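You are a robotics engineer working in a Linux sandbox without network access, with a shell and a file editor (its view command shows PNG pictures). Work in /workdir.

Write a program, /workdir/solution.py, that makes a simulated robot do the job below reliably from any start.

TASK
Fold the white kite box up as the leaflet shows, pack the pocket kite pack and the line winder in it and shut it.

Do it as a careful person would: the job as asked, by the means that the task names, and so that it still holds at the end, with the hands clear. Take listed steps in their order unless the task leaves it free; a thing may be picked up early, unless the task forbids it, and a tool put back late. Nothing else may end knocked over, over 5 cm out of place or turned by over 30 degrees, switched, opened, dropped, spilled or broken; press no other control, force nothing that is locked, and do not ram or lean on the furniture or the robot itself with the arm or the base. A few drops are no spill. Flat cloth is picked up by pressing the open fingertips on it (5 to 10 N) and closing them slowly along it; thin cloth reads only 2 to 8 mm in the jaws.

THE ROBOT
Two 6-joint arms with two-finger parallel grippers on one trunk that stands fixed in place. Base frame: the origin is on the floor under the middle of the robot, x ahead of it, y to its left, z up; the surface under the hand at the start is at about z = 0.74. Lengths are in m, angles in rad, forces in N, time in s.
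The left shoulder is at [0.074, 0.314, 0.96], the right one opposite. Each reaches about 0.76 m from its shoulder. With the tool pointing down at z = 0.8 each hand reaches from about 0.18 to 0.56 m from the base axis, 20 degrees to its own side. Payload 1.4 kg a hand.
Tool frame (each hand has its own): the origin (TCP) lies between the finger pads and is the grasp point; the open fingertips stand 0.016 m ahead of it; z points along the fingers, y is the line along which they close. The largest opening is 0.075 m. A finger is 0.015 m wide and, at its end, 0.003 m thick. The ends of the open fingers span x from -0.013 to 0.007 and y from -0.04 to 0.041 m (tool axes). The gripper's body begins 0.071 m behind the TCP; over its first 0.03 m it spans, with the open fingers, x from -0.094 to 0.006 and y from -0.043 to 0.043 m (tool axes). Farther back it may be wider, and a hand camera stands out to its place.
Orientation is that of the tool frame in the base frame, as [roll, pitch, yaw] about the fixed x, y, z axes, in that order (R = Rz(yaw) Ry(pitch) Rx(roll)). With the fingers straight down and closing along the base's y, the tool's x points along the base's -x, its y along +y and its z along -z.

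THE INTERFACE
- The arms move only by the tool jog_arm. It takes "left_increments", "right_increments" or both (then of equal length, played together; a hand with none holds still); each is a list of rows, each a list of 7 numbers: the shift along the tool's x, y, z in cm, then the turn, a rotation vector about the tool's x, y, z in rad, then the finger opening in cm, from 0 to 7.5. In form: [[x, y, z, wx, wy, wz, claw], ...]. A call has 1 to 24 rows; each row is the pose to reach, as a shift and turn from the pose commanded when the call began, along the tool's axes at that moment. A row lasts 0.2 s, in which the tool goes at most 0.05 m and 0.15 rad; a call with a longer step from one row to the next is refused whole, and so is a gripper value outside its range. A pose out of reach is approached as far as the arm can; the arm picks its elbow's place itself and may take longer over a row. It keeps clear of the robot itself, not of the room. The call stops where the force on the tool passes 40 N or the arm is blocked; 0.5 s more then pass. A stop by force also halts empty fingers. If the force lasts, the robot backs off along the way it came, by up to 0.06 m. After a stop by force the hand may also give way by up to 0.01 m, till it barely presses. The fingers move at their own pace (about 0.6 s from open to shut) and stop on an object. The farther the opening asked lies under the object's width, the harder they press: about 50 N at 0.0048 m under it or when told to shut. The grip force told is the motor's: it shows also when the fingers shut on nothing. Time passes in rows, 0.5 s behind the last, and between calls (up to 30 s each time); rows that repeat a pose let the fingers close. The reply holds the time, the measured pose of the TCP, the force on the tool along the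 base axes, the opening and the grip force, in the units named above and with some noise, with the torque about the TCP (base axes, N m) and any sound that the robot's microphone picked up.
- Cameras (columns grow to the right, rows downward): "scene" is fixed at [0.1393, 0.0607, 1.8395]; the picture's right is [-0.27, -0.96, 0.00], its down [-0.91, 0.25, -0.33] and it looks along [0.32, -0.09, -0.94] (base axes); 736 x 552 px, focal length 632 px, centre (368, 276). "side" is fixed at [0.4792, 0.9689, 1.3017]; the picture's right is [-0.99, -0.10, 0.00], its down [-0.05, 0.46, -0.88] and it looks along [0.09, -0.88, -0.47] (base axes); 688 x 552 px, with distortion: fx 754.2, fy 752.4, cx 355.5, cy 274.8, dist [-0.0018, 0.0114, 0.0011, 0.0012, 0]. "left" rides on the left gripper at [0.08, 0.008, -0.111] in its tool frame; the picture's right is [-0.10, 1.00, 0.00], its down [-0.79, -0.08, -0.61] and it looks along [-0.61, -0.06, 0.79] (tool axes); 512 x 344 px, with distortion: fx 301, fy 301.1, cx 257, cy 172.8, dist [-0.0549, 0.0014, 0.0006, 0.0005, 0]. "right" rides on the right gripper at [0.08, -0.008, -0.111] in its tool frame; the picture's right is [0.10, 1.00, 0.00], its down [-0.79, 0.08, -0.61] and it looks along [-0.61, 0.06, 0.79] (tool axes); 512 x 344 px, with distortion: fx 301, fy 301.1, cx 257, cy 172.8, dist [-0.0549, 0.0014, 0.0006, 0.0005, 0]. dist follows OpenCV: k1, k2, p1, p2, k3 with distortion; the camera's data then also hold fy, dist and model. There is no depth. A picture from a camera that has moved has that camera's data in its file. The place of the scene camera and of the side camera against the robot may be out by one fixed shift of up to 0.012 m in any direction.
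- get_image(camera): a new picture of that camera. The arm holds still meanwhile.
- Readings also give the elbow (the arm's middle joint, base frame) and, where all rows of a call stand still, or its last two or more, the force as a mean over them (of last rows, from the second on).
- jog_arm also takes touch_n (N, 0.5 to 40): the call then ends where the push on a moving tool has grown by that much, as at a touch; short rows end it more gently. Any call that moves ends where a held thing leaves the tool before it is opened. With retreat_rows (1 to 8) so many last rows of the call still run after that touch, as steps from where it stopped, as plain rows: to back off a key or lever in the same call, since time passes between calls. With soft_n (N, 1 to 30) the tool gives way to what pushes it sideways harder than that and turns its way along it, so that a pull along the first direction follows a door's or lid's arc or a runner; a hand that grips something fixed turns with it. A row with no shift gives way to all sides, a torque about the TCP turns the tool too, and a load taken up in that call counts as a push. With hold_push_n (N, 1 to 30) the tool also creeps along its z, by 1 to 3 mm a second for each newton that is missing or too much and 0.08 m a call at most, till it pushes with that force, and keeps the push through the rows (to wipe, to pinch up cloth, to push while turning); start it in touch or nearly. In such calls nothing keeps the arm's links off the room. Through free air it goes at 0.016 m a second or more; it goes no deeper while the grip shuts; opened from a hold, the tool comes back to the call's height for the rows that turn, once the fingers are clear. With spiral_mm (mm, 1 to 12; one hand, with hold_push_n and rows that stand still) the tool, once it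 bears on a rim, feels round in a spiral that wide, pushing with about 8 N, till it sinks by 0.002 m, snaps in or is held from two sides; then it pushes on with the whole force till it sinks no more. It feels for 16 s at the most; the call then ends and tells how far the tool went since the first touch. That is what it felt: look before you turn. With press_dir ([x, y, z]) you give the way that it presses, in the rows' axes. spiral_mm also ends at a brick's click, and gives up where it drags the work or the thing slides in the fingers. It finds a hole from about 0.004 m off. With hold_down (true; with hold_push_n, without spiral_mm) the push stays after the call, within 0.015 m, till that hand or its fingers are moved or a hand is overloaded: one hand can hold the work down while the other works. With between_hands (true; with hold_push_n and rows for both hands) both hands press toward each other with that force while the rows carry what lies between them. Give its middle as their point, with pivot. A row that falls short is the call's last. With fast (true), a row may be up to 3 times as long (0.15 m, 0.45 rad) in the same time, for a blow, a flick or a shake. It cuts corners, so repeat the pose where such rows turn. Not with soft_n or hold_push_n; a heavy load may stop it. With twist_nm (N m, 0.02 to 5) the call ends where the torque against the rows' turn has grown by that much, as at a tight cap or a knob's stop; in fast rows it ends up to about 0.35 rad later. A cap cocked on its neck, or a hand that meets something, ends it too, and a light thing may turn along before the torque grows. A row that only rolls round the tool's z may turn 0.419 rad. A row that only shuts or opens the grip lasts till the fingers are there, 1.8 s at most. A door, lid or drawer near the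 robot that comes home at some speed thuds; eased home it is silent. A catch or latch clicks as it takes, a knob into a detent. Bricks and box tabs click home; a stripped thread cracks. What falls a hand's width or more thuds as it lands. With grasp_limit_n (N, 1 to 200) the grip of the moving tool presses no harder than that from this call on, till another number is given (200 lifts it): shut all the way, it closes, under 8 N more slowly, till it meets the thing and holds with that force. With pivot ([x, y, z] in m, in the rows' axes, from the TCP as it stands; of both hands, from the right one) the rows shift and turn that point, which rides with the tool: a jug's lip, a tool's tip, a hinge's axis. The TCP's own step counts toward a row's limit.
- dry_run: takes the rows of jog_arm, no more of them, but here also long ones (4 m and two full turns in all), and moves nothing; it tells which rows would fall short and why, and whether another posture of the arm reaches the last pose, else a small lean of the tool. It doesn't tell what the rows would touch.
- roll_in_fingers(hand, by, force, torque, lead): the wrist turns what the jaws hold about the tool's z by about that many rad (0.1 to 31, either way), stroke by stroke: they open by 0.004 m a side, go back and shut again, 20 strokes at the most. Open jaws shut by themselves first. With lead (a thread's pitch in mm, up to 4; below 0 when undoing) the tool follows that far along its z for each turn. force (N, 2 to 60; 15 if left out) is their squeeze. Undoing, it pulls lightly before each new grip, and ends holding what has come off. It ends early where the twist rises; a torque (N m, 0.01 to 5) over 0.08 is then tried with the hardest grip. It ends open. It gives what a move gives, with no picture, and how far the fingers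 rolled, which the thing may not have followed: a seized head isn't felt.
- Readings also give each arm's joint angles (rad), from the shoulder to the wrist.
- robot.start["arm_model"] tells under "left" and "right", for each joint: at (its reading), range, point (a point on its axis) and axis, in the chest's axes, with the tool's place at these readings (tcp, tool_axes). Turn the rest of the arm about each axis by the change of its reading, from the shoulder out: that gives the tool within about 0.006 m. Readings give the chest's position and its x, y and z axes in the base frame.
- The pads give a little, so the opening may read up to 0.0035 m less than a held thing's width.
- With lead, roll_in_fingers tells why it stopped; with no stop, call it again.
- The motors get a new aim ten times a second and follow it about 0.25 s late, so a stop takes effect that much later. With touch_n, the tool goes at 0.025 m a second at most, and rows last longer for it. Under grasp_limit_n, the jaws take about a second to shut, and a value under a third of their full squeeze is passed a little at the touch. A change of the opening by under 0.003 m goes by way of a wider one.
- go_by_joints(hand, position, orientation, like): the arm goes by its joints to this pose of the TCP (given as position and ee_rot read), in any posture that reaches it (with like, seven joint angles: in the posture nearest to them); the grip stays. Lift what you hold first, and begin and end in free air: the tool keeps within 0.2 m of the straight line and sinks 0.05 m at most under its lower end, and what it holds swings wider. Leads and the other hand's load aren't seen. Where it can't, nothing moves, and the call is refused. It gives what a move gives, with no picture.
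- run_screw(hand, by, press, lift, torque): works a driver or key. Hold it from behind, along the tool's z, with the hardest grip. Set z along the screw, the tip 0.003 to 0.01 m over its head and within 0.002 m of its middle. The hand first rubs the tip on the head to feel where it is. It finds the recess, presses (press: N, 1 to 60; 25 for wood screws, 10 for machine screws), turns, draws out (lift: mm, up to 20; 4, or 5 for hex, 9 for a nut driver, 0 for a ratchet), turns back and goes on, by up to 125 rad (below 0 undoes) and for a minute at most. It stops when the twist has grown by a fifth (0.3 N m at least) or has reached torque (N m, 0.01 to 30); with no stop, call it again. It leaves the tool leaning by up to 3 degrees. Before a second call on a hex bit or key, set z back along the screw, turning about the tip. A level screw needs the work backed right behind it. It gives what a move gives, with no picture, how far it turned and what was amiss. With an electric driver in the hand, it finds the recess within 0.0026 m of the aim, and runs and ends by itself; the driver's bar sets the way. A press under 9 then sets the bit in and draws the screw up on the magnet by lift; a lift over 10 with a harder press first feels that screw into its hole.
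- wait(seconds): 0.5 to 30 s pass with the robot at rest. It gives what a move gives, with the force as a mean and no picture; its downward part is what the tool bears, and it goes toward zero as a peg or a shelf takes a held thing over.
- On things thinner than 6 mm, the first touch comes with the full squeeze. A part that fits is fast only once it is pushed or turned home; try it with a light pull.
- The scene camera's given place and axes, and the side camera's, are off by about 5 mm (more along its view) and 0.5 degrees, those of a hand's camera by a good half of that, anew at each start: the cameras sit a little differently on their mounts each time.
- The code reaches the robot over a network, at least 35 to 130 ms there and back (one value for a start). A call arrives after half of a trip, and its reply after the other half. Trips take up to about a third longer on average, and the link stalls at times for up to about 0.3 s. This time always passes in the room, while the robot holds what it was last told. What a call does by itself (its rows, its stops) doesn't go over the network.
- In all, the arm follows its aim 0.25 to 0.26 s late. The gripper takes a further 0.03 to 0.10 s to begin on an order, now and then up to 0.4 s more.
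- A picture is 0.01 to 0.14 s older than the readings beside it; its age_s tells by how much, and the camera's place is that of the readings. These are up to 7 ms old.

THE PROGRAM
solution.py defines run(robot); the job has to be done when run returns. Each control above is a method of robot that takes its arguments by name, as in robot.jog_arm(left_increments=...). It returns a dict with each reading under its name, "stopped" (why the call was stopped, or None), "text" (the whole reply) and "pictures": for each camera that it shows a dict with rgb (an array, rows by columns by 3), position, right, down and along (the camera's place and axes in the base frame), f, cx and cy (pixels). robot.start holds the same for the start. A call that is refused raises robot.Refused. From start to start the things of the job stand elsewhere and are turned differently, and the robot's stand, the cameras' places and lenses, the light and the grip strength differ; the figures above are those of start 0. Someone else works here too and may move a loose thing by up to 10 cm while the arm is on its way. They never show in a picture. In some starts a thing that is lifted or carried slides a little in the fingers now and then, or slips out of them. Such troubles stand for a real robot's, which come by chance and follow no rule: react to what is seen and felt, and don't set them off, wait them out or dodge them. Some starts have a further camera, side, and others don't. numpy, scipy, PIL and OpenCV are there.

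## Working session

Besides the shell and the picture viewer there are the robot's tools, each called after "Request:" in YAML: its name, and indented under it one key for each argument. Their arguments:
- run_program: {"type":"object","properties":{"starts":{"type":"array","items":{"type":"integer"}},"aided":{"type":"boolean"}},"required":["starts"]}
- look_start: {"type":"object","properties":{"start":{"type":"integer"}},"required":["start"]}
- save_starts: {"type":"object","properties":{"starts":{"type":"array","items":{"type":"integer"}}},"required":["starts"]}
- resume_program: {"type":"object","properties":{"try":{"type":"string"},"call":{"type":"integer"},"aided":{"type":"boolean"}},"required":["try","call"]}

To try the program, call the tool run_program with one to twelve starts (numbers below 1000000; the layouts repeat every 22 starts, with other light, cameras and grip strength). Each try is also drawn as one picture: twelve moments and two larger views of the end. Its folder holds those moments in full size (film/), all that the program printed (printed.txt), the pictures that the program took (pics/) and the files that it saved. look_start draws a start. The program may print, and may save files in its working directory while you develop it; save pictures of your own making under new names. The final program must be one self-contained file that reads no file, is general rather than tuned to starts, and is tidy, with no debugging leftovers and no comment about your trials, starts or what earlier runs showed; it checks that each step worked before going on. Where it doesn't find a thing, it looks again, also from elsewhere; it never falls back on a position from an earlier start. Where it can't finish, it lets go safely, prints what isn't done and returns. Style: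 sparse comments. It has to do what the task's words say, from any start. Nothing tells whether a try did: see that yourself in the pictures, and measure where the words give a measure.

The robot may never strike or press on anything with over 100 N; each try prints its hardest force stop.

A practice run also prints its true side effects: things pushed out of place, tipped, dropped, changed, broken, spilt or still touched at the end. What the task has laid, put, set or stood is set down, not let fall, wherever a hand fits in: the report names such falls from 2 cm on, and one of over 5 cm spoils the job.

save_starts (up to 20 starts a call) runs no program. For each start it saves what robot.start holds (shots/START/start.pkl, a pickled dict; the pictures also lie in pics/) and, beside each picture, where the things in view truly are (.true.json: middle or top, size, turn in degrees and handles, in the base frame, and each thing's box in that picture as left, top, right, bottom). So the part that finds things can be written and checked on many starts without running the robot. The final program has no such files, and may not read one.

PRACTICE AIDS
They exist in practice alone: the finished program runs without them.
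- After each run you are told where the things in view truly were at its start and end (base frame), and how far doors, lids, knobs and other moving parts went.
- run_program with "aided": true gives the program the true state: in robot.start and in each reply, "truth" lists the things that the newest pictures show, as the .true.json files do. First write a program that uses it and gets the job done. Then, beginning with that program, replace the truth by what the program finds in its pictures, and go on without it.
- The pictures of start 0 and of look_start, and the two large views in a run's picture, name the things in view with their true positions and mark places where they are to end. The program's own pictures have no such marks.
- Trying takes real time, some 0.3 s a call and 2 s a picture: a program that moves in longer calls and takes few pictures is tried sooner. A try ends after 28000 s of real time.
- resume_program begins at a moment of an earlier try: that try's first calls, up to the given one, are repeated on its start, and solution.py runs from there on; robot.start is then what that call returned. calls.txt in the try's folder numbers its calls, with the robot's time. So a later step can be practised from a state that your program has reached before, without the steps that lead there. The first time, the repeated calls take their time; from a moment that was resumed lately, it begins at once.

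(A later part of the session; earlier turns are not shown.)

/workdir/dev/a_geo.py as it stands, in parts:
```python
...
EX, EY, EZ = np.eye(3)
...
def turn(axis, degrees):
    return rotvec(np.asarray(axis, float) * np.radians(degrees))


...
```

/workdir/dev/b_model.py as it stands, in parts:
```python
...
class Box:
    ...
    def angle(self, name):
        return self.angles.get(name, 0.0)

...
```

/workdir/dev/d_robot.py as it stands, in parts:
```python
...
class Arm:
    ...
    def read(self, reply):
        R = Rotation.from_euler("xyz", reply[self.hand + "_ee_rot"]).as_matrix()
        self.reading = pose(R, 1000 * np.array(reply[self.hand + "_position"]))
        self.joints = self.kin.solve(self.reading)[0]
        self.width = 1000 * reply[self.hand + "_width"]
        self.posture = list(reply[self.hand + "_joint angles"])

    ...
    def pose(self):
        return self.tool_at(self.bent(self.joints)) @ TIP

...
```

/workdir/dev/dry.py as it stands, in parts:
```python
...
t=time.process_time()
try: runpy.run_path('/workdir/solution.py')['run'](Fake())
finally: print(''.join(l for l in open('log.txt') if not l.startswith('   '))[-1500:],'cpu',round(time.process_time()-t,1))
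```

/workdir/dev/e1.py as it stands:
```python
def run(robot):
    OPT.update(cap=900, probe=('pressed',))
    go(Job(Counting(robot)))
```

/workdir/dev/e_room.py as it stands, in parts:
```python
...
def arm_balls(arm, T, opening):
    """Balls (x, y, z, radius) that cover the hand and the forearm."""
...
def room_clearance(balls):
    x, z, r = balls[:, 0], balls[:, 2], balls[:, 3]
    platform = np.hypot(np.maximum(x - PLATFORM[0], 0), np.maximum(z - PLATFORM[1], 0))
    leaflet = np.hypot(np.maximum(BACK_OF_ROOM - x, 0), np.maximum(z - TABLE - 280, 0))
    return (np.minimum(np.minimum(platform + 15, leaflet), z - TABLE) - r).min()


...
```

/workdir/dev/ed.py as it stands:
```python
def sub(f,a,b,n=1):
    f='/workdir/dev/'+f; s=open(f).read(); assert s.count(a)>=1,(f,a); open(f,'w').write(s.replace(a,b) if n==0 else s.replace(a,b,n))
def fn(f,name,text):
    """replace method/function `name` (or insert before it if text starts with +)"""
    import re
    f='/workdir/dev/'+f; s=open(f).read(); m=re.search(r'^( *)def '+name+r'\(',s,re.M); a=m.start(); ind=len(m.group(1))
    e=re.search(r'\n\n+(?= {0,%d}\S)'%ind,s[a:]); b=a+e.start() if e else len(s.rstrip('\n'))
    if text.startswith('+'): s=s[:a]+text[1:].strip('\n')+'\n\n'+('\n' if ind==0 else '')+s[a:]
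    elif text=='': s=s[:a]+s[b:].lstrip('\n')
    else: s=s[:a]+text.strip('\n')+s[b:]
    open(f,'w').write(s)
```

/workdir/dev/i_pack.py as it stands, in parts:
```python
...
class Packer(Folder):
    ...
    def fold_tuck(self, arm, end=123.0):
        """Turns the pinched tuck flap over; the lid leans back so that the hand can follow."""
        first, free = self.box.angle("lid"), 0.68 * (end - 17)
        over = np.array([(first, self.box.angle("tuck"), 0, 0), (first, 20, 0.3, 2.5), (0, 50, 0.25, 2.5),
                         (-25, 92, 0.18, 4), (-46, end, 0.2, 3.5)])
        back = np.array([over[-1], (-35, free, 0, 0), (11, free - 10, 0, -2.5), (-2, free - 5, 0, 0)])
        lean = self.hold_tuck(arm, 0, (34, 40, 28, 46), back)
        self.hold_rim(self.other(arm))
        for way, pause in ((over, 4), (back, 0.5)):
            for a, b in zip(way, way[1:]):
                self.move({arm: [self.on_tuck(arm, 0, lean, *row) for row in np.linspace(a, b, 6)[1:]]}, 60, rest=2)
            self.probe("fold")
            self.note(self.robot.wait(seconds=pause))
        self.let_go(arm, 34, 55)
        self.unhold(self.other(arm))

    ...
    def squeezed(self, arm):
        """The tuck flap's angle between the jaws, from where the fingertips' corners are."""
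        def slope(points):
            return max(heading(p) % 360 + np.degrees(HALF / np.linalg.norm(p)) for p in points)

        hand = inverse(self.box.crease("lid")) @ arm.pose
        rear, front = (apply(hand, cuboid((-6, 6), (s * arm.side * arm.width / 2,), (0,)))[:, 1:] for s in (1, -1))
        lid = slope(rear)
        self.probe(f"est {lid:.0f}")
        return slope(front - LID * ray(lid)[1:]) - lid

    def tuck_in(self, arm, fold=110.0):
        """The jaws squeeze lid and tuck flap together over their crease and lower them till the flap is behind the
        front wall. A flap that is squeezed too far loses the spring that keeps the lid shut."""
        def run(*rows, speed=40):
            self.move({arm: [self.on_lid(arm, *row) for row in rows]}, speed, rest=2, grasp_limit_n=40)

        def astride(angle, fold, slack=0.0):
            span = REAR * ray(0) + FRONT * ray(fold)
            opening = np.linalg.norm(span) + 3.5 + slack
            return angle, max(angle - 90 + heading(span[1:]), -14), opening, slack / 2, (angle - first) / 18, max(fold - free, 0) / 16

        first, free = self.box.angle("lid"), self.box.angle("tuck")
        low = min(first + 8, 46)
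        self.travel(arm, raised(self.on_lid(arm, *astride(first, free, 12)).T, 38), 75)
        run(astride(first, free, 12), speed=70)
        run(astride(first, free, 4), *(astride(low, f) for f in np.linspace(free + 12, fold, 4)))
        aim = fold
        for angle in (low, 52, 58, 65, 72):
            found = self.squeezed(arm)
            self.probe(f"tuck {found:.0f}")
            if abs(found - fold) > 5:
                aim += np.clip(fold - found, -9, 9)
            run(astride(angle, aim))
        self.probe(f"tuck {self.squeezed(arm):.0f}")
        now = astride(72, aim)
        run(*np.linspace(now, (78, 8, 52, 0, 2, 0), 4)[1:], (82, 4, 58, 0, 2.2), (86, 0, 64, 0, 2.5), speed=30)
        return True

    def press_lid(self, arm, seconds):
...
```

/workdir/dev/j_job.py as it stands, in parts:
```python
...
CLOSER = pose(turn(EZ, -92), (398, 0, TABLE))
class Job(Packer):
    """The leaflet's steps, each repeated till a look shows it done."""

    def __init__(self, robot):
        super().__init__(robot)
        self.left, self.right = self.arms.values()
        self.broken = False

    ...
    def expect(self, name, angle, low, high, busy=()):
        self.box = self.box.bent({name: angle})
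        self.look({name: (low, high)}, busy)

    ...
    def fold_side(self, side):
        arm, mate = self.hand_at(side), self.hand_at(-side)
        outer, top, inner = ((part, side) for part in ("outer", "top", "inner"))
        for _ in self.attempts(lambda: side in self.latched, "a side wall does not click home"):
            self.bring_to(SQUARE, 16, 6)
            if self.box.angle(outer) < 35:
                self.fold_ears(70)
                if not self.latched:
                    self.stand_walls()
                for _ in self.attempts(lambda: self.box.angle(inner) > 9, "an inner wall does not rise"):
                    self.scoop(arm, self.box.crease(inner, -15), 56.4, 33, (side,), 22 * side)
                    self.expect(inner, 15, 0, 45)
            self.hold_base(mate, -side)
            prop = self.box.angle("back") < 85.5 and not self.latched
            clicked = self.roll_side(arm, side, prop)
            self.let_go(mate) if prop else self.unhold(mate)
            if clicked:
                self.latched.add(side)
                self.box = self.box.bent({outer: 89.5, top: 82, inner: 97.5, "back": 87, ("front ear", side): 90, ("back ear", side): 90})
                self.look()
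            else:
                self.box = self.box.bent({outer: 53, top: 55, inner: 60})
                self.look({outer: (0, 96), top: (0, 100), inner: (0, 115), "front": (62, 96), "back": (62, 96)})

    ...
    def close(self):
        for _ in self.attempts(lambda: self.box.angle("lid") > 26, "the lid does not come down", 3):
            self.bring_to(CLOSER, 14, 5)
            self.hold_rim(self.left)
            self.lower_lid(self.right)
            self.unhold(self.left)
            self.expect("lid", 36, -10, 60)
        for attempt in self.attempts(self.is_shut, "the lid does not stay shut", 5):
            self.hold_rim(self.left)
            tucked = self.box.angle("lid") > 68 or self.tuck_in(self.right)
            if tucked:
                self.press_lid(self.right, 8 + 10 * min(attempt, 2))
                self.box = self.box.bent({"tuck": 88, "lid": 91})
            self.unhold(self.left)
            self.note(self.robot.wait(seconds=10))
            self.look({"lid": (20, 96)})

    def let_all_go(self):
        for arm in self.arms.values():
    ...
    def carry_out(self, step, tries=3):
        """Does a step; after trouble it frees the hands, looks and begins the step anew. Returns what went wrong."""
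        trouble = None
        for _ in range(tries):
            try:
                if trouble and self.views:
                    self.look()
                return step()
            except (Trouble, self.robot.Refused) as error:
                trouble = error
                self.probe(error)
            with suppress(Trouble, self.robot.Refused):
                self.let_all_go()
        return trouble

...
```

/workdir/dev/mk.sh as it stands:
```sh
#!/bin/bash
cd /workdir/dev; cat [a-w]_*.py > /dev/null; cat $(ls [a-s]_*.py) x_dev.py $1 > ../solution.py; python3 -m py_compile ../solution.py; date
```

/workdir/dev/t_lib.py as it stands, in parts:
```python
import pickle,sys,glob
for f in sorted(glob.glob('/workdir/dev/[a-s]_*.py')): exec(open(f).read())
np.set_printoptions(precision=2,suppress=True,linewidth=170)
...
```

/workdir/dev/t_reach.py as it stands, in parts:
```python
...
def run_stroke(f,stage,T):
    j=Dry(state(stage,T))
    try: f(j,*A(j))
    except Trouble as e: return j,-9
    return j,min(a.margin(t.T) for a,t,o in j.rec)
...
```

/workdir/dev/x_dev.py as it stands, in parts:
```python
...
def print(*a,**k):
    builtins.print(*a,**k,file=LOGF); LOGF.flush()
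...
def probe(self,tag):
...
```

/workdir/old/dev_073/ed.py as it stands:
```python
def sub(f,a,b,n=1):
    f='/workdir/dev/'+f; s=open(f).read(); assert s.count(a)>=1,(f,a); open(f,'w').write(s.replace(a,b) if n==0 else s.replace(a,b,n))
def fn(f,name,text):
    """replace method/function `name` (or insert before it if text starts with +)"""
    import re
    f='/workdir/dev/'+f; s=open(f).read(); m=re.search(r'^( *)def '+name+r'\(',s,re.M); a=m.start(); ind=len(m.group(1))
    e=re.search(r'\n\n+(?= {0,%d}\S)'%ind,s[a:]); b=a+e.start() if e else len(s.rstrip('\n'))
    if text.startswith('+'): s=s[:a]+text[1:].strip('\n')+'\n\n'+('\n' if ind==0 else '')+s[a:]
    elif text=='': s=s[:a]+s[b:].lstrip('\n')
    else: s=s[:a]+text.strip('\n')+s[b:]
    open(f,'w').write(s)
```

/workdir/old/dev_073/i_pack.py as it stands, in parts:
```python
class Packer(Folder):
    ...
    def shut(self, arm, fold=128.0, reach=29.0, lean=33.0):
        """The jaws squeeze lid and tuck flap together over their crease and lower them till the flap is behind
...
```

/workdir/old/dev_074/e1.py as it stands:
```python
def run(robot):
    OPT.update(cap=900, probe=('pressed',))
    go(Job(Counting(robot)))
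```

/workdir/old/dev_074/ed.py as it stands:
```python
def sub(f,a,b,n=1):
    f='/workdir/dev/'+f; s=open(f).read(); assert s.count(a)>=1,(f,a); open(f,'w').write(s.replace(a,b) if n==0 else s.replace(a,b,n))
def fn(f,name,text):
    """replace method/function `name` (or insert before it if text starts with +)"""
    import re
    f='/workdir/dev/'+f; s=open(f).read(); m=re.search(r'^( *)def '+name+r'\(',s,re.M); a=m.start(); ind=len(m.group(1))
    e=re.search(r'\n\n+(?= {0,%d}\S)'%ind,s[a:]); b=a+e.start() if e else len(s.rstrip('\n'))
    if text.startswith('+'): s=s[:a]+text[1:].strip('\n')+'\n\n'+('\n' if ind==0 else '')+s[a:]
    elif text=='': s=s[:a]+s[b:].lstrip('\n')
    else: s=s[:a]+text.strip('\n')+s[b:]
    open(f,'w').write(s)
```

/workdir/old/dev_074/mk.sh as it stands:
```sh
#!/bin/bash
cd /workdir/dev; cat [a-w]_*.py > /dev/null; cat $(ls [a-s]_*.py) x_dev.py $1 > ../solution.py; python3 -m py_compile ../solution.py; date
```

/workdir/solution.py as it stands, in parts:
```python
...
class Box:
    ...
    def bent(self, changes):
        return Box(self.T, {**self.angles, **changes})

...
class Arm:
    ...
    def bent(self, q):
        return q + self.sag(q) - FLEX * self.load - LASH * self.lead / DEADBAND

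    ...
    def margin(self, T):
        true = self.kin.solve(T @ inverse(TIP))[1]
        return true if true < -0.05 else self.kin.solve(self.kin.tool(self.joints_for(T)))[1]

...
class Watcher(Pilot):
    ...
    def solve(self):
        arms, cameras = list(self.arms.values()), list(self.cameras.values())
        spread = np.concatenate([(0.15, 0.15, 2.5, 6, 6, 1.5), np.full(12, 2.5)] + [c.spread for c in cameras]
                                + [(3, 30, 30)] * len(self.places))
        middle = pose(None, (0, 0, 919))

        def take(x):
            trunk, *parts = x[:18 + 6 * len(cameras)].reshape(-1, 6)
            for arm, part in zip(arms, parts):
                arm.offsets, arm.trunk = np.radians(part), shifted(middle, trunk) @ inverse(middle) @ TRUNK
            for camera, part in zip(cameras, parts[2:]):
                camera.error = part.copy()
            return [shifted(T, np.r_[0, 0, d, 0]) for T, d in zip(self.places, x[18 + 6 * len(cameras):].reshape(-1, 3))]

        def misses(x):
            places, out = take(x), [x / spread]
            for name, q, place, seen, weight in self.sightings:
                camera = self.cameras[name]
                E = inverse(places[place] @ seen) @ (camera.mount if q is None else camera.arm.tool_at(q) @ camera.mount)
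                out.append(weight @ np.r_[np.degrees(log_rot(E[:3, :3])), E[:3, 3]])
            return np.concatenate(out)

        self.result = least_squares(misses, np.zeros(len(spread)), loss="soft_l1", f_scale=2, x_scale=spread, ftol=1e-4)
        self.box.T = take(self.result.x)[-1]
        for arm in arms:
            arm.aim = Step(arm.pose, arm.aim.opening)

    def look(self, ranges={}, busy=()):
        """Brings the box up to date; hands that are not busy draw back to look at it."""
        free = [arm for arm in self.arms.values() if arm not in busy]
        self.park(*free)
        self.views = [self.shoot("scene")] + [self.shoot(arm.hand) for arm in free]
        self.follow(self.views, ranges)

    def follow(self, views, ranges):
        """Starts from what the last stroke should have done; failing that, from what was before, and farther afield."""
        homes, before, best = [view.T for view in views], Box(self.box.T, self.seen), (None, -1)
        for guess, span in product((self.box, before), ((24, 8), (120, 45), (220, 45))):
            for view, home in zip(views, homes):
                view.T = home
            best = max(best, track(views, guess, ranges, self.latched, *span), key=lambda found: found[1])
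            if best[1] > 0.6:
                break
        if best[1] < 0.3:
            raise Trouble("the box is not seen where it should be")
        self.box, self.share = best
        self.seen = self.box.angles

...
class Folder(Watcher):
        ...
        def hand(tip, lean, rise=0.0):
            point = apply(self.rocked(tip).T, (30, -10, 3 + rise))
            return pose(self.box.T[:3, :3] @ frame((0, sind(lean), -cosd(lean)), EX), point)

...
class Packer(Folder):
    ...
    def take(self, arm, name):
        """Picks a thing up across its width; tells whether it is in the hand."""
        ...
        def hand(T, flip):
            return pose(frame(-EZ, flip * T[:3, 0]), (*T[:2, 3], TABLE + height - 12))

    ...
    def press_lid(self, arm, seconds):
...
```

```bash
cd /workdir; cut -c1-190 runs/075_start36/log.txt; grep -o "tuck flap turns[^;]*" runs/075_start36/printed.txt runs/075_start36/*.txt | head -2
```

```text
restored 074_start36 11 0.9
531 go [408, -2] -88 e[0, 1]-0 tuck=66 fe+=89 be+=89 w+=92(-9) o+=90 t+=80(+2) i+=99(-2) fe-=89 w-=91 o-=90 t-=80(+2) i-=99(-2) F84 B81 q0.53
  TRACKFAIL w+
551 close [408, -3] -89 e[-1, 0]+0 tuck=66(-4) w+=92(-9) w-=91(-3) F93 B89 q0.52
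  TRACKFAIL w+
557  tuck_in:1644 [408, -3] -89 front=84 lid=35 | r w75.1/76 g0.0 [ -0. -21. 139.] e[-0.3 -0.7  0. ] F[-0.  0. -0.]
560  tuck_in:1645 [408, -3] -89 lid=50 tuck=109 | r w44.3/44 g0.9 [  2. -21. 112.] e[ 2.4 -2.5 -1.3] F[-0.  1. -0.]
    est 48
    tuck 106
563  tuck_in:1652 [408, -3] -89  | r w44.3/44 g0.7 [  2. -21. 112.] e[ 2.5 -2.5 -1.3] F[-0.  1. -0.]
    est 48
    tuck 106
566  tuck_in:1652 [408, -3] -89 lid=56 | r w44.3/44 g0.0 [  3. -25. 103.] e[ 2.6 -1.9 -1.7] F[-0.  1. -0.]
    est 54
    tuck 107
569  tuck_in:1652 [408, -3] -88  | r w44.3/44 g0.5 [  2. -29.  95.] e[ 2.1 -1.  -0. ] F[ 0. -0. -0.]
    est 58
    tuck 107
572  tuck_in:1652 [408, -3] -88 lid=61 tuck=116 | r w44.0/44 g1.7 [  1. -28.  87.] e[1.1 3.  2. ] F[-1.  1. -2.]
    est 63
    tuck 113
575  tuck_in:1652 [408, -3] -88 lid=68 | r w44.0/44 g1.6 [  1. -30.  76.] e[0.9 3.3 2.9] F[-1.  2. -3.]
    est 69
    tuck 114
578  tuck_in:1655 [408, -3] -88 lid=83 tuck=94 | r w64.0/64 g0.3 [ -1. -43.  72.] e[-1.1  9.2  1.5] F[-1.  0. -3.]
583   pressed [408, -3] -88 lid=91 tuck=88
      l tip [-89.3 -21.5  66. ] aim [-90.5 -22.   65. ] F [  0.    0.  -15.1] w 0.0
      r tip [ -1.4 -44.3  64.1] aim [  0.  -52.3  62.6] F [ 0.4 -0.7 -8.2] w 64.0
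594 close [408, -4] -89 e[0, 1]+0 front=84(+5) back=91 lid=91(-7) w+=92(-14) w-=91(-3) F89 B91 q0.63
  TRACKFAIL w+
== state12 at call 594: shut the lid (cpu 10)
END [408, -4] -89  91.0 88.4 83.5
DONE [[1.4 2.6 3.5]
 [0.5 0.9 1.1]]
```

```bash
cd /workdir && sed -n '/== state9/,/== state10/p' runs/074_start33/log.txt | cut -c1-200; sed -n 1125p runs/074_start36/solution.py; for s in 23 29 32 36; do grep -A2 "passed its limit" runs/074_start$s/log.txt | cut -c1-110; done; grep -h "NOTE.* [lr][0-9][0-9]" runs/074_start*/log.txt | awk '{print $3,$4}' | sort | awk '{a[$1]=a[$1]" "$2} END{for(k in a) print k,a[k]}' | cut -c1-200; grep -h "slid [-0-9]" runs/074_start*/log.txt | awk '{printf "%s/%s ",$2,$4}'; echo; grep -h "  in box \(" -E runs/074_start*/log.txt | awk 'NR%2==0' | cut -c1-100
```

```text
== state9 at call 430: pack the kite pack (cpu 36)
    slid in box nder 0.22 [-45.  18.  20.] -168
434 find nder [488, -370] -89 ([488, -375, 748], 90.0, 0)
  NOTE 440 take:1487 stopped in row 5 (right hand): the held thing left the tool; the commanded pose is now the measured one
441 take True 0.0 ([488, -375, 748], 90.0, 0)
450 pack [400, 2] -90 e[0, 0]+0  F86 B86 q0.69
    slid in box nder 0.22 [-42.  45.  20.] -24
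454 find nder [486, -368] -82 ([488, -372, 748], 98.0, 0)
460 take True 37.2 ([488, -372, 748], 98.0, 0)
    slid 4 score 0.61
472 pack [399, 3] -90 e[0, 0]+1  F84 B85 q0.66
    slid in box nder 0.89 [ -0. -24.  20.] 179
    in box ([-3, 32, 12], -180, 0) ([-1, -25, 11], -179, 0)
== state10 at call 472: pack the line winder (cpu 41)
            self.move({arm: [step(flip, -3, length + back - 1, 0, back, outer=2)]}, 25, rest=5, grasp_limit_n=14)
  NOTE 273 scoop:1125 stopped in row 2 (right hand): the force on the tool passed its limit at 40 N (the readi
288 fold_side [403, -7] -90 e[-4, 3]+0 i+=15(+2) F86 B79 q0.68
  NOTE 310 latch:1368 stopped in row 5 (right hand): the held thing left the tool; the commanded pose is now t
  NOTE 326 scoop:1125 stopped in row 1 (right hand): the force on the tool passed its limit at 40 N (the readi
341 fold_side [407, -5] -90 e[-8, 1]+0 i+=15 F85 B79 q0.71
  NOTE 364 latch:1372 stopped in row 4 (right hand): the held thing left the tool; the commanded pose is now t
  NOTE 300 scoop:1125 stopped in row 2 (right hand): the force on the tool passed its limit at 40 N (the readi
315 fold_side [393, -9] -90 e[4, 3]-0 i+=15 F86 B78 q0.77
  NOTE 336 latch:1372 heard: click, click
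  NOTE 294 scoop:1125 stopped in row 2 (right hand): the force on the tool passed its limit at 40 N (the readi
309 fold_side [402, -6] -90 e[0, 1]+0 i+=14 F86 B79 q0.74
  NOTE 333 latch:1370 stopped in row 3 (right hand): the held thing left the tool; the commanded pose is now t
-3/0.63 -1/0.69 -0/0.64 -1/0.55 -5/0.64 -1/0.62 -2/0.67 5/0.42 -3/0.66 -6/0.70 -3/0.65 -3/0.64 -6/0.71 4/0.61 -1/0.65 1/0.57 -1/0.64 2/0.60 0/0.62 1/0.59 
    in box ([-2, 32, 12], 0, 0) ([-5, -25, 11], 0, 0)
    in box ([-2, 33, 12], 0, 0) ([-4, -24, 11], 1, 0)
    in box ([-3, 32, 12], 0, 0) ([-2, -26, 11], 1, 0)
    in box ([-4, 31, 12], 0, 0) ([-9, -24, 11], 0, 0)
    in box ([-4, 32, 12], 0, 0) ([-6, -26, 11], -179, 0)
    in box ([0, 33, 12], -180, 0) ([-4, -26, 11], -2, 0)
    in box ([-3, 32, 12], -180, 0) ([-1, -25, 11], -179, 0)
    in box ([1, 32, 12], -180, 0) ([-4, -26, 11], -179, 0)
    in box ([1, 32, 12], -180, 0) ([-1, -25, 11], 179, 0)
    in box ([-2, 32, 12], -180, 0) ([-4, -24, 11], -179, 0)
```

```bash
cd /workdir && python3 - <<'E'
exec(open('/workdir/dev/ed.py').read())
sub('i_pack.py','def tuck_in(self, arm, fold=110.0)','def tuck_in(self, arm, fold=108.0)')
sub('i_pack.py','for angle in (low, 52, 58, 65, 72):','for angle in (52, 58, 65, 72):')
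sub('i_pack.py','''        self.probe(f"tuck {self.squeezed(arm):.0f}")
        now = astride(72, aim)
        run(*np.linspace(now, (78, 8, 52, 0, 2, 0), 4)[1:], (82, 4, 58, 0, 2.2), (86, 0, 64, 0, 2.5), speed=30)
        return True
''','''        self.probe(f"tuck {self.squeezed(arm):.0f}")
        run(*np.linspace(astride(72, aim), (78, 8, 52, 0, 2, 0), 4)[1:], (82, 4, 58, 0, 2.2), (86, 0, 64, 0, 2.5), speed=30)
''')
sub('i_pack.py','        self.probe(f"est {lid:.0f}")\n','')
sub('i_pack.py','(angle - first) / 18, max(fold - free, 0) / 16','(angle - first) / 15, max(fold - free, 0) / 16')
sub('i_pack.py','''        first, free = self.box.angle("lid"), 0.68 * (end - 17)
        over = np.array([(first, self.box.angle("tuck"), 0, 0), (first, 20, 0.3, 2.5), (0, 50, 0.25, 2.5),''','''        lid, tuck, free = self.box.angle("lid"), self.box.angle("tuck"), 0.68 * (end - 17)
        over = np.array([(lid, tuck, 0, 0), (min(lid, 10), max(tuck, 20), 0.3, 2.5), (0, 50, 0.25, 2.5),''')
sub('j_job.py','56.4, 33, (side,), 22 * side)','56.4, 33, (side,), 22 * side, press=14.5)')
E
cat > /tmp/t.py <<'E'
exec(open('/workdir/dev/t_reach.py').read().split("if __name__")[0])
for lid,tuck in ((55,45),(55,30),(40,40),(20,40)):
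  for T in (CLOSER,pose(turn(EZ,-90),(410,0,740))):
    j,m=run_stroke(lambda j,l,r:(j.box.angles.update(lid=lid,tuck=tuck),j.fold_tuck(r)),7,T); print(lid,tuck,round(m,2), [round(room_clearance(arm_balls(a,t.T,0))) for a,t,o in j.rec[:2]])
for lid,tuck in ((55,57),(60,52),(30,66),(65,75)):
    j,m=run_stroke(lambda j,l,r:(j.box.angles.update(lid=lid,tuck=tuck),j.tuck_in(r)),7,CLOSER); print('in',lid,tuck,round(m,2))
E
python3 /tmp/t.py
```

```text
55 45 -9 []
55 45 -9 []
55 30 -9 []
55 30 -9 []
40 40 -9 []
40 40 -9 []
20 40 0.26 [78, 84]
20 40 0.22 [87, 89]
in 55 57 0.68
in 60 52 0.71
in 30 66 0.35
in 65 75 0.81
```

```bash
cd /workdir && python3 - <<'E'
exec(open('/workdir/dev/ed.py').read())
sub('j_job.py','''            tucked = self.box.angle("lid") > 68 or self.tuck_in(self.right)
            if tucked:
                self.press_lid(self.right, 8 + 10 * min(attempt, 2))
                self.box = self.box.bent({"tuck": 88, "lid": 91})
''','''            if self.box.angle("lid") <= 68:
                self.tuck_in(self.right)
            self.press_lid(self.right, 8 + 10 * min(attempt, 2))
            self.box = self.box.bent({"tuck": 88, "lid": 91})
''')
sub('j_job.py','self.look({"lid": (20, 96)})','self.look({"lid": (20, 96)})\n            if self.box.angle("lid") <= 68:\n                self.expect("tuck", 60, 20, 100)')
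sub('j_job.py','except (Trouble, self.robot.Refused) as error:','except (Trouble, ValueError, self.robot.Refused) as error:')
sub('j_job.py','with suppress(Trouble, self.robot.Refused):','with suppress(Trouble, ValueError, self.robot.Refused):')
E
cat > dev/z_run.py <<'E'


def run(robot):
    job = Job(robot)
    steps = job.steps()
    for index, (_, step) in enumerate(steps):
        trouble = job.carry_out(step)
        if trouble:
            print(f"Stopped: {trouble}. Not done: {'; '.join(what for what, _ in steps[index:])}.")
            return
    print("The box is folded, packed and shut.")
E
cat > dev/final.py <<'E'
import glob,re,subprocess
s='\n\n\n'.join(open(f).read().strip('\n') for f in sorted(glob.glob('/workdir/dev/[a-s]_*.py'))+['/workdir/dev/z_run.py'])+'\n'
s=re.sub(r'^ *self\.probe\(.*\)\n','',s,flags=re.M)
s=re.sub(r' *worst = min\(arm.margin.*\n.*\n.*out of reach", arm.hand.*\n','',s)
s=s.replace('self.box, self.share = best','self.box = best[0]').replace('self.result = least_squares','result = least_squares').replace('take(self.result.x)','take(result.x)')
s=re.sub(r'\n{4,}','\n\n\n',s)
assert 'probe' not in s and 'self.share' not in s
open('/workdir/solution.py','w').write(s); compile(s,'s','exec')
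names=set(re.findall(r'def (\w+)',s))|set(re.findall(r'^([A-Z_]+) =',s,re.M))
print(len(s.splitlines()),'lines; unused:',[n for n in names if len(re.findall(r'\b'+n+r'\b',s))<2 and n not in('run','__init__')],'longest',max(map(len,s.splitlines())))
E
python3 dev/final.py; sed -n 1,300p solution.py | grep -n "" | sed -n '1,140p' | cut -d: -f2-
```

```text
1887 lines; unused: [] longest 150
import re
from contextlib import suppress
from itertools import product

import cv2
import numpy as np
from scipy.optimize import least_squares
from scipy.spatial.transform import Rotation

# Lengths are in mm. Box frame: u along the box, v toward the lid, z up from the table.
HANDS = ("left", "right")
SIDE = {"left": 1, "right": -1}
EX, EY, EZ = np.eye(3)


def vec(*a):
    return np.array(a, float)


def unit(v):
    v = np.asarray(v, float)
    return v / np.linalg.norm(v)


def wrap(a):
    return (a + 180.0) % 360.0 - 180.0


def sind(a):
    return np.sin(np.radians(a))


def cosd(a):
    return np.cos(np.radians(a))


def heading(v):
    return np.degrees(np.arctan2(v[1], v[0]))


def rotvec(v):
    return cv2.Rodrigues(np.asarray(v, float))[0]


def turn(axis, degrees):
    return rotvec(np.asarray(axis, float) * np.radians(degrees))


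def log_rot(R):
    return cv2.Rodrigues(np.ascontiguousarray(R))[0][:, 0] if np.trace(R) < 2.99 else vec(R[2, 1] - R[1, 2], R[0, 2] - R[2, 0], R[1, 0] - R[0, 1]) / 2


def pose(R=None, p=(0, 0, 0)):
    T = np.eye(4)
    if R is not None:
        T[:3, :3] = R
    T[:3, 3] = p
    return T


def inverse(T):
    return pose(T[:3, :3].T, -T[:3, :3].T @ T[:3, 3])


def apply(T, points):
    return np.asarray(points, float) @ T[:3, :3].T + T[:3, 3]


def about(point, axis, degrees):
    R = turn(axis, degrees)
    return pose(R, point - R @ point)


def blend(A, B, s):
    R = A[:3, :3] @ rotvec(s * log_rot(A[:3, :3].T @ B[:3, :3]))
    return pose(R, A[:3, 3] + s * (B[:3, 3] - A[:3, 3]))


def frame(z, x):
    z = unit(z)
    x = np.asarray(x, float)
    x = unit(x - z * (x @ z))
    return np.column_stack([x, np.cross(z, x), z])


class Kinematics:
    """Forward and inverse kinematics of one arm, from robot.start["arm_model"]."""
    JOINTS = [0, 1, 3, 4, 5, 6]

    def __init__(self, start, hand):
        model = start["arm_model"][hand]
        chest = 1000 * np.array(start["chest position"])
        self.side = SIDE[hand]
        self.range = np.array(model["range"])[self.JOINTS]
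        self.points, self.axes = [], []
        T = np.eye(4)
        for j in self.JOINTS:
            point, axis = 1000 * np.array(model["point"][j]) + chest, unit(model["axis"][j])
            self.points.append(apply(T, point))
            self.axes.append(np.round(T[:3, :3] @ axis))
            T = T @ about(point, axis, -np.degrees(model["at"][j]))
        home = T @ pose(np.array(model["tool_axes"]).T, 1000 * np.array(model["tcp"]) + chest)
        self.home = pose(np.round(home[:3, :3]), home[:3, 3])
        self.wrist = vec(self.points[5][0], self.points[4][1], self.points[4][2])
        self.wrist_in_tool = apply(inverse(self.home), self.wrist)

    def links(self, q):
        T, out = np.eye(4), []
        for point, axis, angle in zip(self.points, self.axes, q):
            T = T @ about(point, axis, np.degrees(angle))
            out.append(T)
        return out

    def tool(self, q):
        return self.links(q)[-1] @ self.home

    def solve(self, T):
        """Joint angles of the elbow-up posture and their least distance to a limit (rad)."""
        base, shoulder, elbow, pitch = self.points[:4]
        w = apply(T, self.wrist_in_tool) - vec(base[0], base[1], shoulder[2])
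        yaw = np.arctan2(w[1], w[0])
        R = rotvec(-yaw * EZ) @ T[:3, :3]
        q5 = np.arccos(np.clip(-self.side * R[1, 2], -1, 1))
        slope = np.arctan2(R[0, 2], R[2, 2]) % (2 * np.pi)
        rest = (rotvec(slope * EY) @ rotvec(q5 * self.axes[4])).T @ R @ self.home[:3, :3].T
        q6 = np.arctan2(rest[0, 2], rest[0, 0])
        upper, fore, last = elbow - shoulder, pitch - elbow, self.wrist[2] - pitch[2]
        r = np.hypot(w[0], w[1]) - (shoulder[0] - base[0]) - last * np.sin(slope)
        h = w[2] - last * np.cos(slope)
        a, b = upper[2], np.hypot(fore[0], fore[2])
        c = (r * r + h * h - a * a - b * b) / (2 * a * b)
        bend = np.arccos(np.clip(c, -1, 1))
        q2 = np.arctan2(r, h) - np.arctan2(b * np.sin(bend), a + b * np.cos(bend))
        q3 = bend - np.arctan2(fore[0], fore[2])
        q = vec(yaw * self.axes[0][2], q2, q3, slope - q2 - q3, q5, q6)
        stretch = bend - 0.25 if c < 1 else -0.25 - (c - 1)
        return q, min(np.min(q - self.range[:, 0]), np.min(self.range[:, 1] - q), stretch)


HALF = 1.5
```

```bash
cd /workdir; python3 dev/t_reach.py shut tuck scoop; dev/mk.sh e1.py
```

```text
[[-148.  -88.    2.  -88.    2. -118.]
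 [ 173.  118.  175.   88.  178.  118.]]
scoop front    m=0.28 step 13/14 [ 37.  51.  75.  72. 135.  25.] [0.3  0.26 0.22 0.34 0.39 0.17]
scoop 1        m=0.78 step 13/14 [ 35.  29. 106.  44. 129.  28.] [0.71 0.77 0.76 0.73 0.68 0.85]
scoop -1       m=0.77 step 13/14 [ 35.  29. 106.  44. 129.  28.] [0.71 0.77 0.73 0.76 0.85 0.68]
tuck           m=0.21 step 5/46 [ 13.  28. 123.  21.  59. 106.] [0.2  0.22 0.16 0.2  0.32 0.09]
shut           m=0.34 step 0/22 [ 32.  38.  66.  68.  54. -51.] [0.39 0.28 0.34 0.34 0.44 0.24]
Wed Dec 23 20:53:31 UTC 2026
```

Request:
run_program:
  starts: [22,47,27,30,38,39,40,41,42,43,46,56]
  aided: true

```text
start 22: the program ran to its end; ended at 1098 s after 523 calls; force stops 0; side effects: none; picture: runs/076_start22/film.png
truly, at the start (base frame, m): white kite box middle [0.506, 0.1, 0.741], turned 160.0 degrees; pocket kite pack middle [0.525, 0.366, 0.749], turned 16.0 degrees; white kite box inside top [0.505, 0.096, 0.743], turned 160.0 degrees; line winder middle [0.544, -0.248, 0.748], turned 11.0 degrees; white kite box tuck flap middle [0.42, -0.136, 0.741], turned to -0.0 degrees (shut 90.0, open 0.0); white kite box right front ear middle [0.428, 0.219, 0.741], turned to -0.0 degrees (shut 90.0, open 0.0); white kite box right inner wall middle [0.33, 0.165, 0.741], turned to 0.0 degrees (shut 90.0, open 0.0)
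truly, at the end (base frame, m): white kite box middle [0.405, 0.001, 0.741], turned -91.0 degrees; white kite box right wall top middle [0.404, -0.09, 0.801], turned to 82.0 degrees (shut 90.0, open 0.0); white kite box left wall top middle [0.407, 0.091, 0.801], turned to 80.7 degrees (shut 90.0, open 0.0); white kite box right outer wall middle [0.404, -0.093, 0.771], turned to 89.6 degrees (shut 90.0, open 0.0); white kite box left outer wall middle [0.407, 0.094, 0.771], turned to 89.6 degrees (shut 90.0, open 0.0); white kite box right front ear middle [0.37, -0.089, 0.772], turned to 89.5 degrees (shut 90.0, open 0.0); white kite box left front ear middle [0.372, 0.091, 0.772], turned to 89.5 degrees (shut 90.0, open 0.0); white kite box right inner wall middle [0.404, -0.086, 0.772], turned to 97.3 degrees (shut 90.0, open 0.0); white kite box right lid wing middle [0.404, -0.08, 0.777], turned to 93.7 degrees (shut 90.0, open 0.0); white kite box left inner wall middle [0.406, 0.087, 0.773], turned to 98.5 degrees (shut 90.0, open 0.0); white kite box lid middle [0.405, 0.001, 0.798], turned to 91.1 degrees (shut 90.0, open 0.0); white kite box tuck flap middle [0.351, 0.001, 0.77], turned to 88.4 degrees (shut 90.0, open 0.0); white kite box front wall middle [0.346, 0.002, 0.771], turned to 84.5 degrees (shut 90.0, open 0.0); white kite box back wall middle [0.461, 0.0, 0.771], turned to 91.3 degrees (shut 90.0, open 0.0)
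truly, parts that move: white kite box tuck flap turns from 90 (shut) to 0 (open) degrees: -0 at the start, -4.6 to 120.1 on the way, 88.4 at the end; white kite box right front ear turns from 90 (shut) to 0 (open) degrees: -0 at the start, -31.4 to 149.5 on the way, 89.5 at the end; white kite box right inner wall turns from 90 (shut) to 0 (open) degrees: 0 at the start, -0.2 to 98.9 on the way, 97.3 at the end; white kite box back wall turns from 90 (shut) to 0 (open) degrees: -0 at the start, -0.1 to 138.4 on the way, 91.3 at the end; white kite box front wall turns from 90 (shut) to 0 (open) degrees: 0 at the start, 0 to 149.6 on the way, 84.5 at the end; white kite box right outer wall turns from 90 (shut) to 0 (open) degrees: -0 at the start, -0.2 to 90.8 on the way, 89.6 at the end; white kite box left outer wall turns from 90 (shut) to 0 (open) degrees: -0 at the start, -0.2 to 90.5 on the way, 89.6 at the end; white kite box right back ear turns from 90 (shut) to 0 (open) degrees: 0 at the start, -5.5 to 152.4 on the way, 89.5 at the end

start 47: the program ran to its end; ended at 1309 s after 642 calls; force stops 2, the hardest at 40 N; side effects: none; picture: runs/076_start47/film.png
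truly, at the start (base frame, m): white kite box middle [0.471, -0.064, 0.741], turned -148.0 degrees; pocket kite pack middle [0.539, 0.297, 0.749], turned -88.0 degrees; white kite box inside top [0.473, -0.068, 0.743], turned -148.0 degrees; line winder middle [0.6, -0.403, 0.748], turned -120.0 degrees; white kite box right wall top middle [0.34, -0.148, 0.741], turned to 0.0 degrees (shut 90.0, open 0.0); white kite box right inner wall middle [0.312, -0.165, 0.741], turned to 0.0 degrees (shut 90.0, open 0.0); white kite box right outer wall middle [0.367, -0.13, 0.741], turned to -0.0 degrees (shut 90.0, open 0.0); white kite box right back ear middle [0.42, -0.197, 0.741], turned to 0.0 degrees (shut 90.0, open 0.0); white kite box right front ear middle [0.329, -0.054, 0.741], turned to -0.0 degrees (shut 90.0, open 0.0); white kite box right lid wing middle [0.476, -0.265, 0.741], turned to 0.0 degrees (shut 90.0, open 0.0); white kite box front wall middle [0.425, 0.008, 0.741], turned to 0.0 degrees (shut 90.0, open 0.0); white kite box back wall middle [0.517, -0.137, 0.741], turned to -0.0 degrees (shut 90.0, open 0.0); white kite box left front ear middle [0.523, 0.069, 0.741], turned to -0.0 degrees (shut 90.0, open 0.0); white kite box lid middle [0.563, -0.208, 0.741], turned to -0.0 degrees (shut 90.0, open 0.0); white kite box tuck flap middle [0.606, -0.276, 0.741], turned to -0.0 degrees (shut 90.0, open 0.0); white kite box left outer wall middle [0.575, 0.002, 0.741], turned to -0.0 degrees (shut 90.0, open 0.0)
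truly, at the end (base frame, m): white kite box middle [0.396, 0.009, 0.741], turned -91.0 degrees; white kite box left wall top middle [0.398, 0.099, 0.801], turned to 81.0 degrees (shut 90.0, open 0.0); white kite box right wall top middle [0.394, -0.081, 0.801], turned to 80.9 degrees (shut 90.0, open 0.0); white kite box left outer wall middle [0.398, 0.102, 0.771], turned to 89.6 degrees (shut 90.0, open 0.0); white kite box left front ear middle [0.363, 0.1, 0.772], turned to 89.5 degrees (shut 90.0, open 0.0); white kite box left lid wing middle [0.398, 0.091, 0.777], turned to 90.4 degrees (shut 90.0, open 0.0); white kite box left inner wall middle [0.398, 0.095, 0.773], turned to 98.2 degrees (shut 90.0, open 0.0); white kite box right outer wall middle [0.394, -0.085, 0.771], turned to 89.6 degrees (shut 90.0, open 0.0); white kite box right lid wing middle [0.395, -0.074, 0.777], turned to 89.0 degrees (shut 90.0, open 0.0); white kite box right inner wall middle [0.394, -0.078, 0.773], turned to 98.3 degrees (shut 90.0, open 0.0); white kite box right front ear middle [0.36, -0.081, 0.772], turned to 89.5 degrees (shut 90.0, open 0.0); white kite box lid middle [0.396, 0.009, 0.798], turned to 91.1 degrees (shut 90.0, open 0.0); white kite box tuck flap middle [0.342, 0.01, 0.77], turned to 88.4 degrees (shut 90.0, open 0.0); white kite box front wall middle [0.337, 0.01, 0.771], turned to 84.0 degrees (shut 90.0, open 0.0); white kite box back wall middle [0.452, 0.008, 0.771], turned to 91.3 degrees (shut 90.0, open 0.0)
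truly, parts that move: white kite box right wall top turns from 90 (shut) to 0 (open) degrees: 0 at the start, -2.1 to 97.5 on the way, 80.9 at the end; white kite box right inner wall turns from 90 (shut) to 0 (open) degrees: 0 at the start, -0.3 to 109.9 on the way, 98.3 at the end; white kite box right outer wall turns from 90 (shut) to 0 (open) degrees: -0 at the start, -0.2 to 91.4 on the way, 89.6 at the end; white kite box right back ear turns from 90 (shut) to 0 (open) degrees: 0 at the start, -6 to 151.3 on the way, 89.5 at the end; white kite box right front ear turns from 90 (shut) to 0 (open) degrees: -0 at the start, -29.6 to 150.5 on the way, 89.5 at the end; white kite box right lid wing turns from 90 (shut) to 0 (open) degrees: 0 at the start, 0 to 154.2 on the way, 89 at the end; white kite box front wall turns from 90 (shut) to 0 (open) degrees: 0 at the start, 0 to 149.1 on the way, 84 at the end; white kite box back wall turns from 90 (shut) to 0 (open) degrees: -0 at the start, -0.2 to 138.7 on the way, 91.3 at the end

start 27: the program ran to its end; ended at 1215 s after 594 calls; force stops 0; side effects: none; picture: runs/076_start27/film.png
truly, at the start (base frame, m): white kite box middle [0.469, -0.062, 0.741], turned 14.0 degrees; pocket kite pack middle [0.368, 0.363, 0.749], turned -12.0 degrees; white kite box inside top [0.468, -0.059, 0.743], turned 14.0 degrees; line winder middle [0.439, -0.333, 0.748], turned -47.0 degrees; white kite box left lid wing middle [0.326, 0.078, 0.741], turned to 0.0 degrees (shut 90.0, open 0.0); white kite box tuck flap middle [0.407, 0.181, 0.741], turned to -0.0 degrees (shut 90.0, open 0.0); white kite box lid middle [0.427, 0.103, 0.741], turned to -0.0 degrees (shut 90.0, open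 0.0); white kite box left back ear middle [0.337, -0.008, 0.741], turned to 0.0 degrees (shut 90.0, open 0.0); white kite box back wall middle [0.448, 0.021, 0.741], turned to -0.0 degrees (shut 90.0, open 0.0); white kite box right lid wing middle [0.527, 0.129, 0.741], turned to 0.0 degrees (shut 90.0, open 0.0); white kite box left outer wall middle [0.35, -0.092, 0.741], turned to -0.0 degrees (shut 90.0, open 0.0); white kite box left wall top middle [0.318, -0.101, 0.741], turned to 0.0 degrees (shut 90.0, open 0.0); white kite box left inner wall middle [0.286, -0.108, 0.741], turned to 0.0 degrees (shut 90.0, open 0.0); white kite box right back ear middle [0.56, 0.048, 0.741], turned to 0.0 degrees (shut 90.0, open 0.0); white kite box left front ear middle [0.378, -0.173, 0.741], turned to -0.0 degrees (shut 90.0, open 0.0); white kite box right outer wall middle [0.588, -0.032, 0.741], turned to -0.0 degrees (shut 90.0, open 0.0)
truly, at the end (base frame, m): white kite box middle [0.399, -0.01, 0.741], turned -90.0 degrees; white kite box right wall top middle [0.398, -0.101, 0.801], turned to 80.8 degrees (shut 90.0, open 0.0); white kite box left wall top middle [0.399, 0.08, 0.801], turned to 79.9 degrees (shut 90.0, open 0.0); white kite box right outer wall middle [0.398, -0.104, 0.771], turned to 89.6 degrees (shut 90.0, open 0.0); white kite box right front ear middle [0.363, -0.1, 0.772], turned to 89.5 degrees (shut 90.0, open 0.0); white kite box right inner wall middle [0.398, -0.097, 0.773], turned to 98.5 degrees (shut 90.0, open 0.0); white kite box right lid wing middle [0.399, -0.092, 0.777], turned to 91.9 degrees (shut 90.0, open 0.0); white kite box left outer wall middle [0.399, 0.083, 0.771], turned to 89.6 degrees (shut 90.0, open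 0.0); white kite box left front ear middle [0.364, 0.08, 0.772], turned to 89.5 degrees (shut 90.0, open 0.0); white kite box left inner wall middle [0.399, 0.076, 0.773], turned to 99.3 degrees (shut 90.0, open 0.0); white kite box lid middle [0.399, -0.01, 0.798], turned to 91.1 degrees (shut 90.0, open 0.0); white kite box tuck flap middle [0.345, -0.01, 0.77], turned to 88.4 degrees (shut 90.0, open 0.0); white kite box front wall middle [0.339, -0.01, 0.771], turned to 83.5 degrees (shut 90.0, open 0.0); white kite box back wall middle [0.454, -0.011, 0.771], turned to 91.3 degrees (shut 90.0, open 0.0)
truly, parts that move: white kite box left lid wing turns from 90 (shut) to 0 (open) degrees: 0 at the start, -0.4 to 158.6 on the way, 90.6 at the end; white kite box tuck flap turns from 90 (shut) to 0 (open) degrees: -0 at the start, -4.8 to 119.6 on the way, 88.4 at the end; white kite box lid turns from 90 (shut) to 0 (open) degrees: -0 at the start, -40.5 to 91.1 on the way, 91.1 at the end; white kite box left back ear turns from 90 (shut) to 0 (open) degrees: 0 at the start, -5.6 to 151.4 on the way, 90 at the end; white kite box back wall turns from 90 (shut) to 0 (open) degrees: -0 at the start, -0.1 to 138.4 on the way, 91.3 at the end; white kite box right lid wing turns from 90 (shut) to 0 (open) degrees: 0 at the start, 0 to 160.4 on the way, 91.9 at the end; white kite box left outer wall turns from 90 (shut) to 0 (open) degrees: -0 at the start, -0.2 to 90.4 on the way, 89.6 at the end; white kite box left wall top turns from 90 (shut) to 0 (open) degrees: 0 at the start, -0.2 to 97.8 on the way, 79.9 at the end

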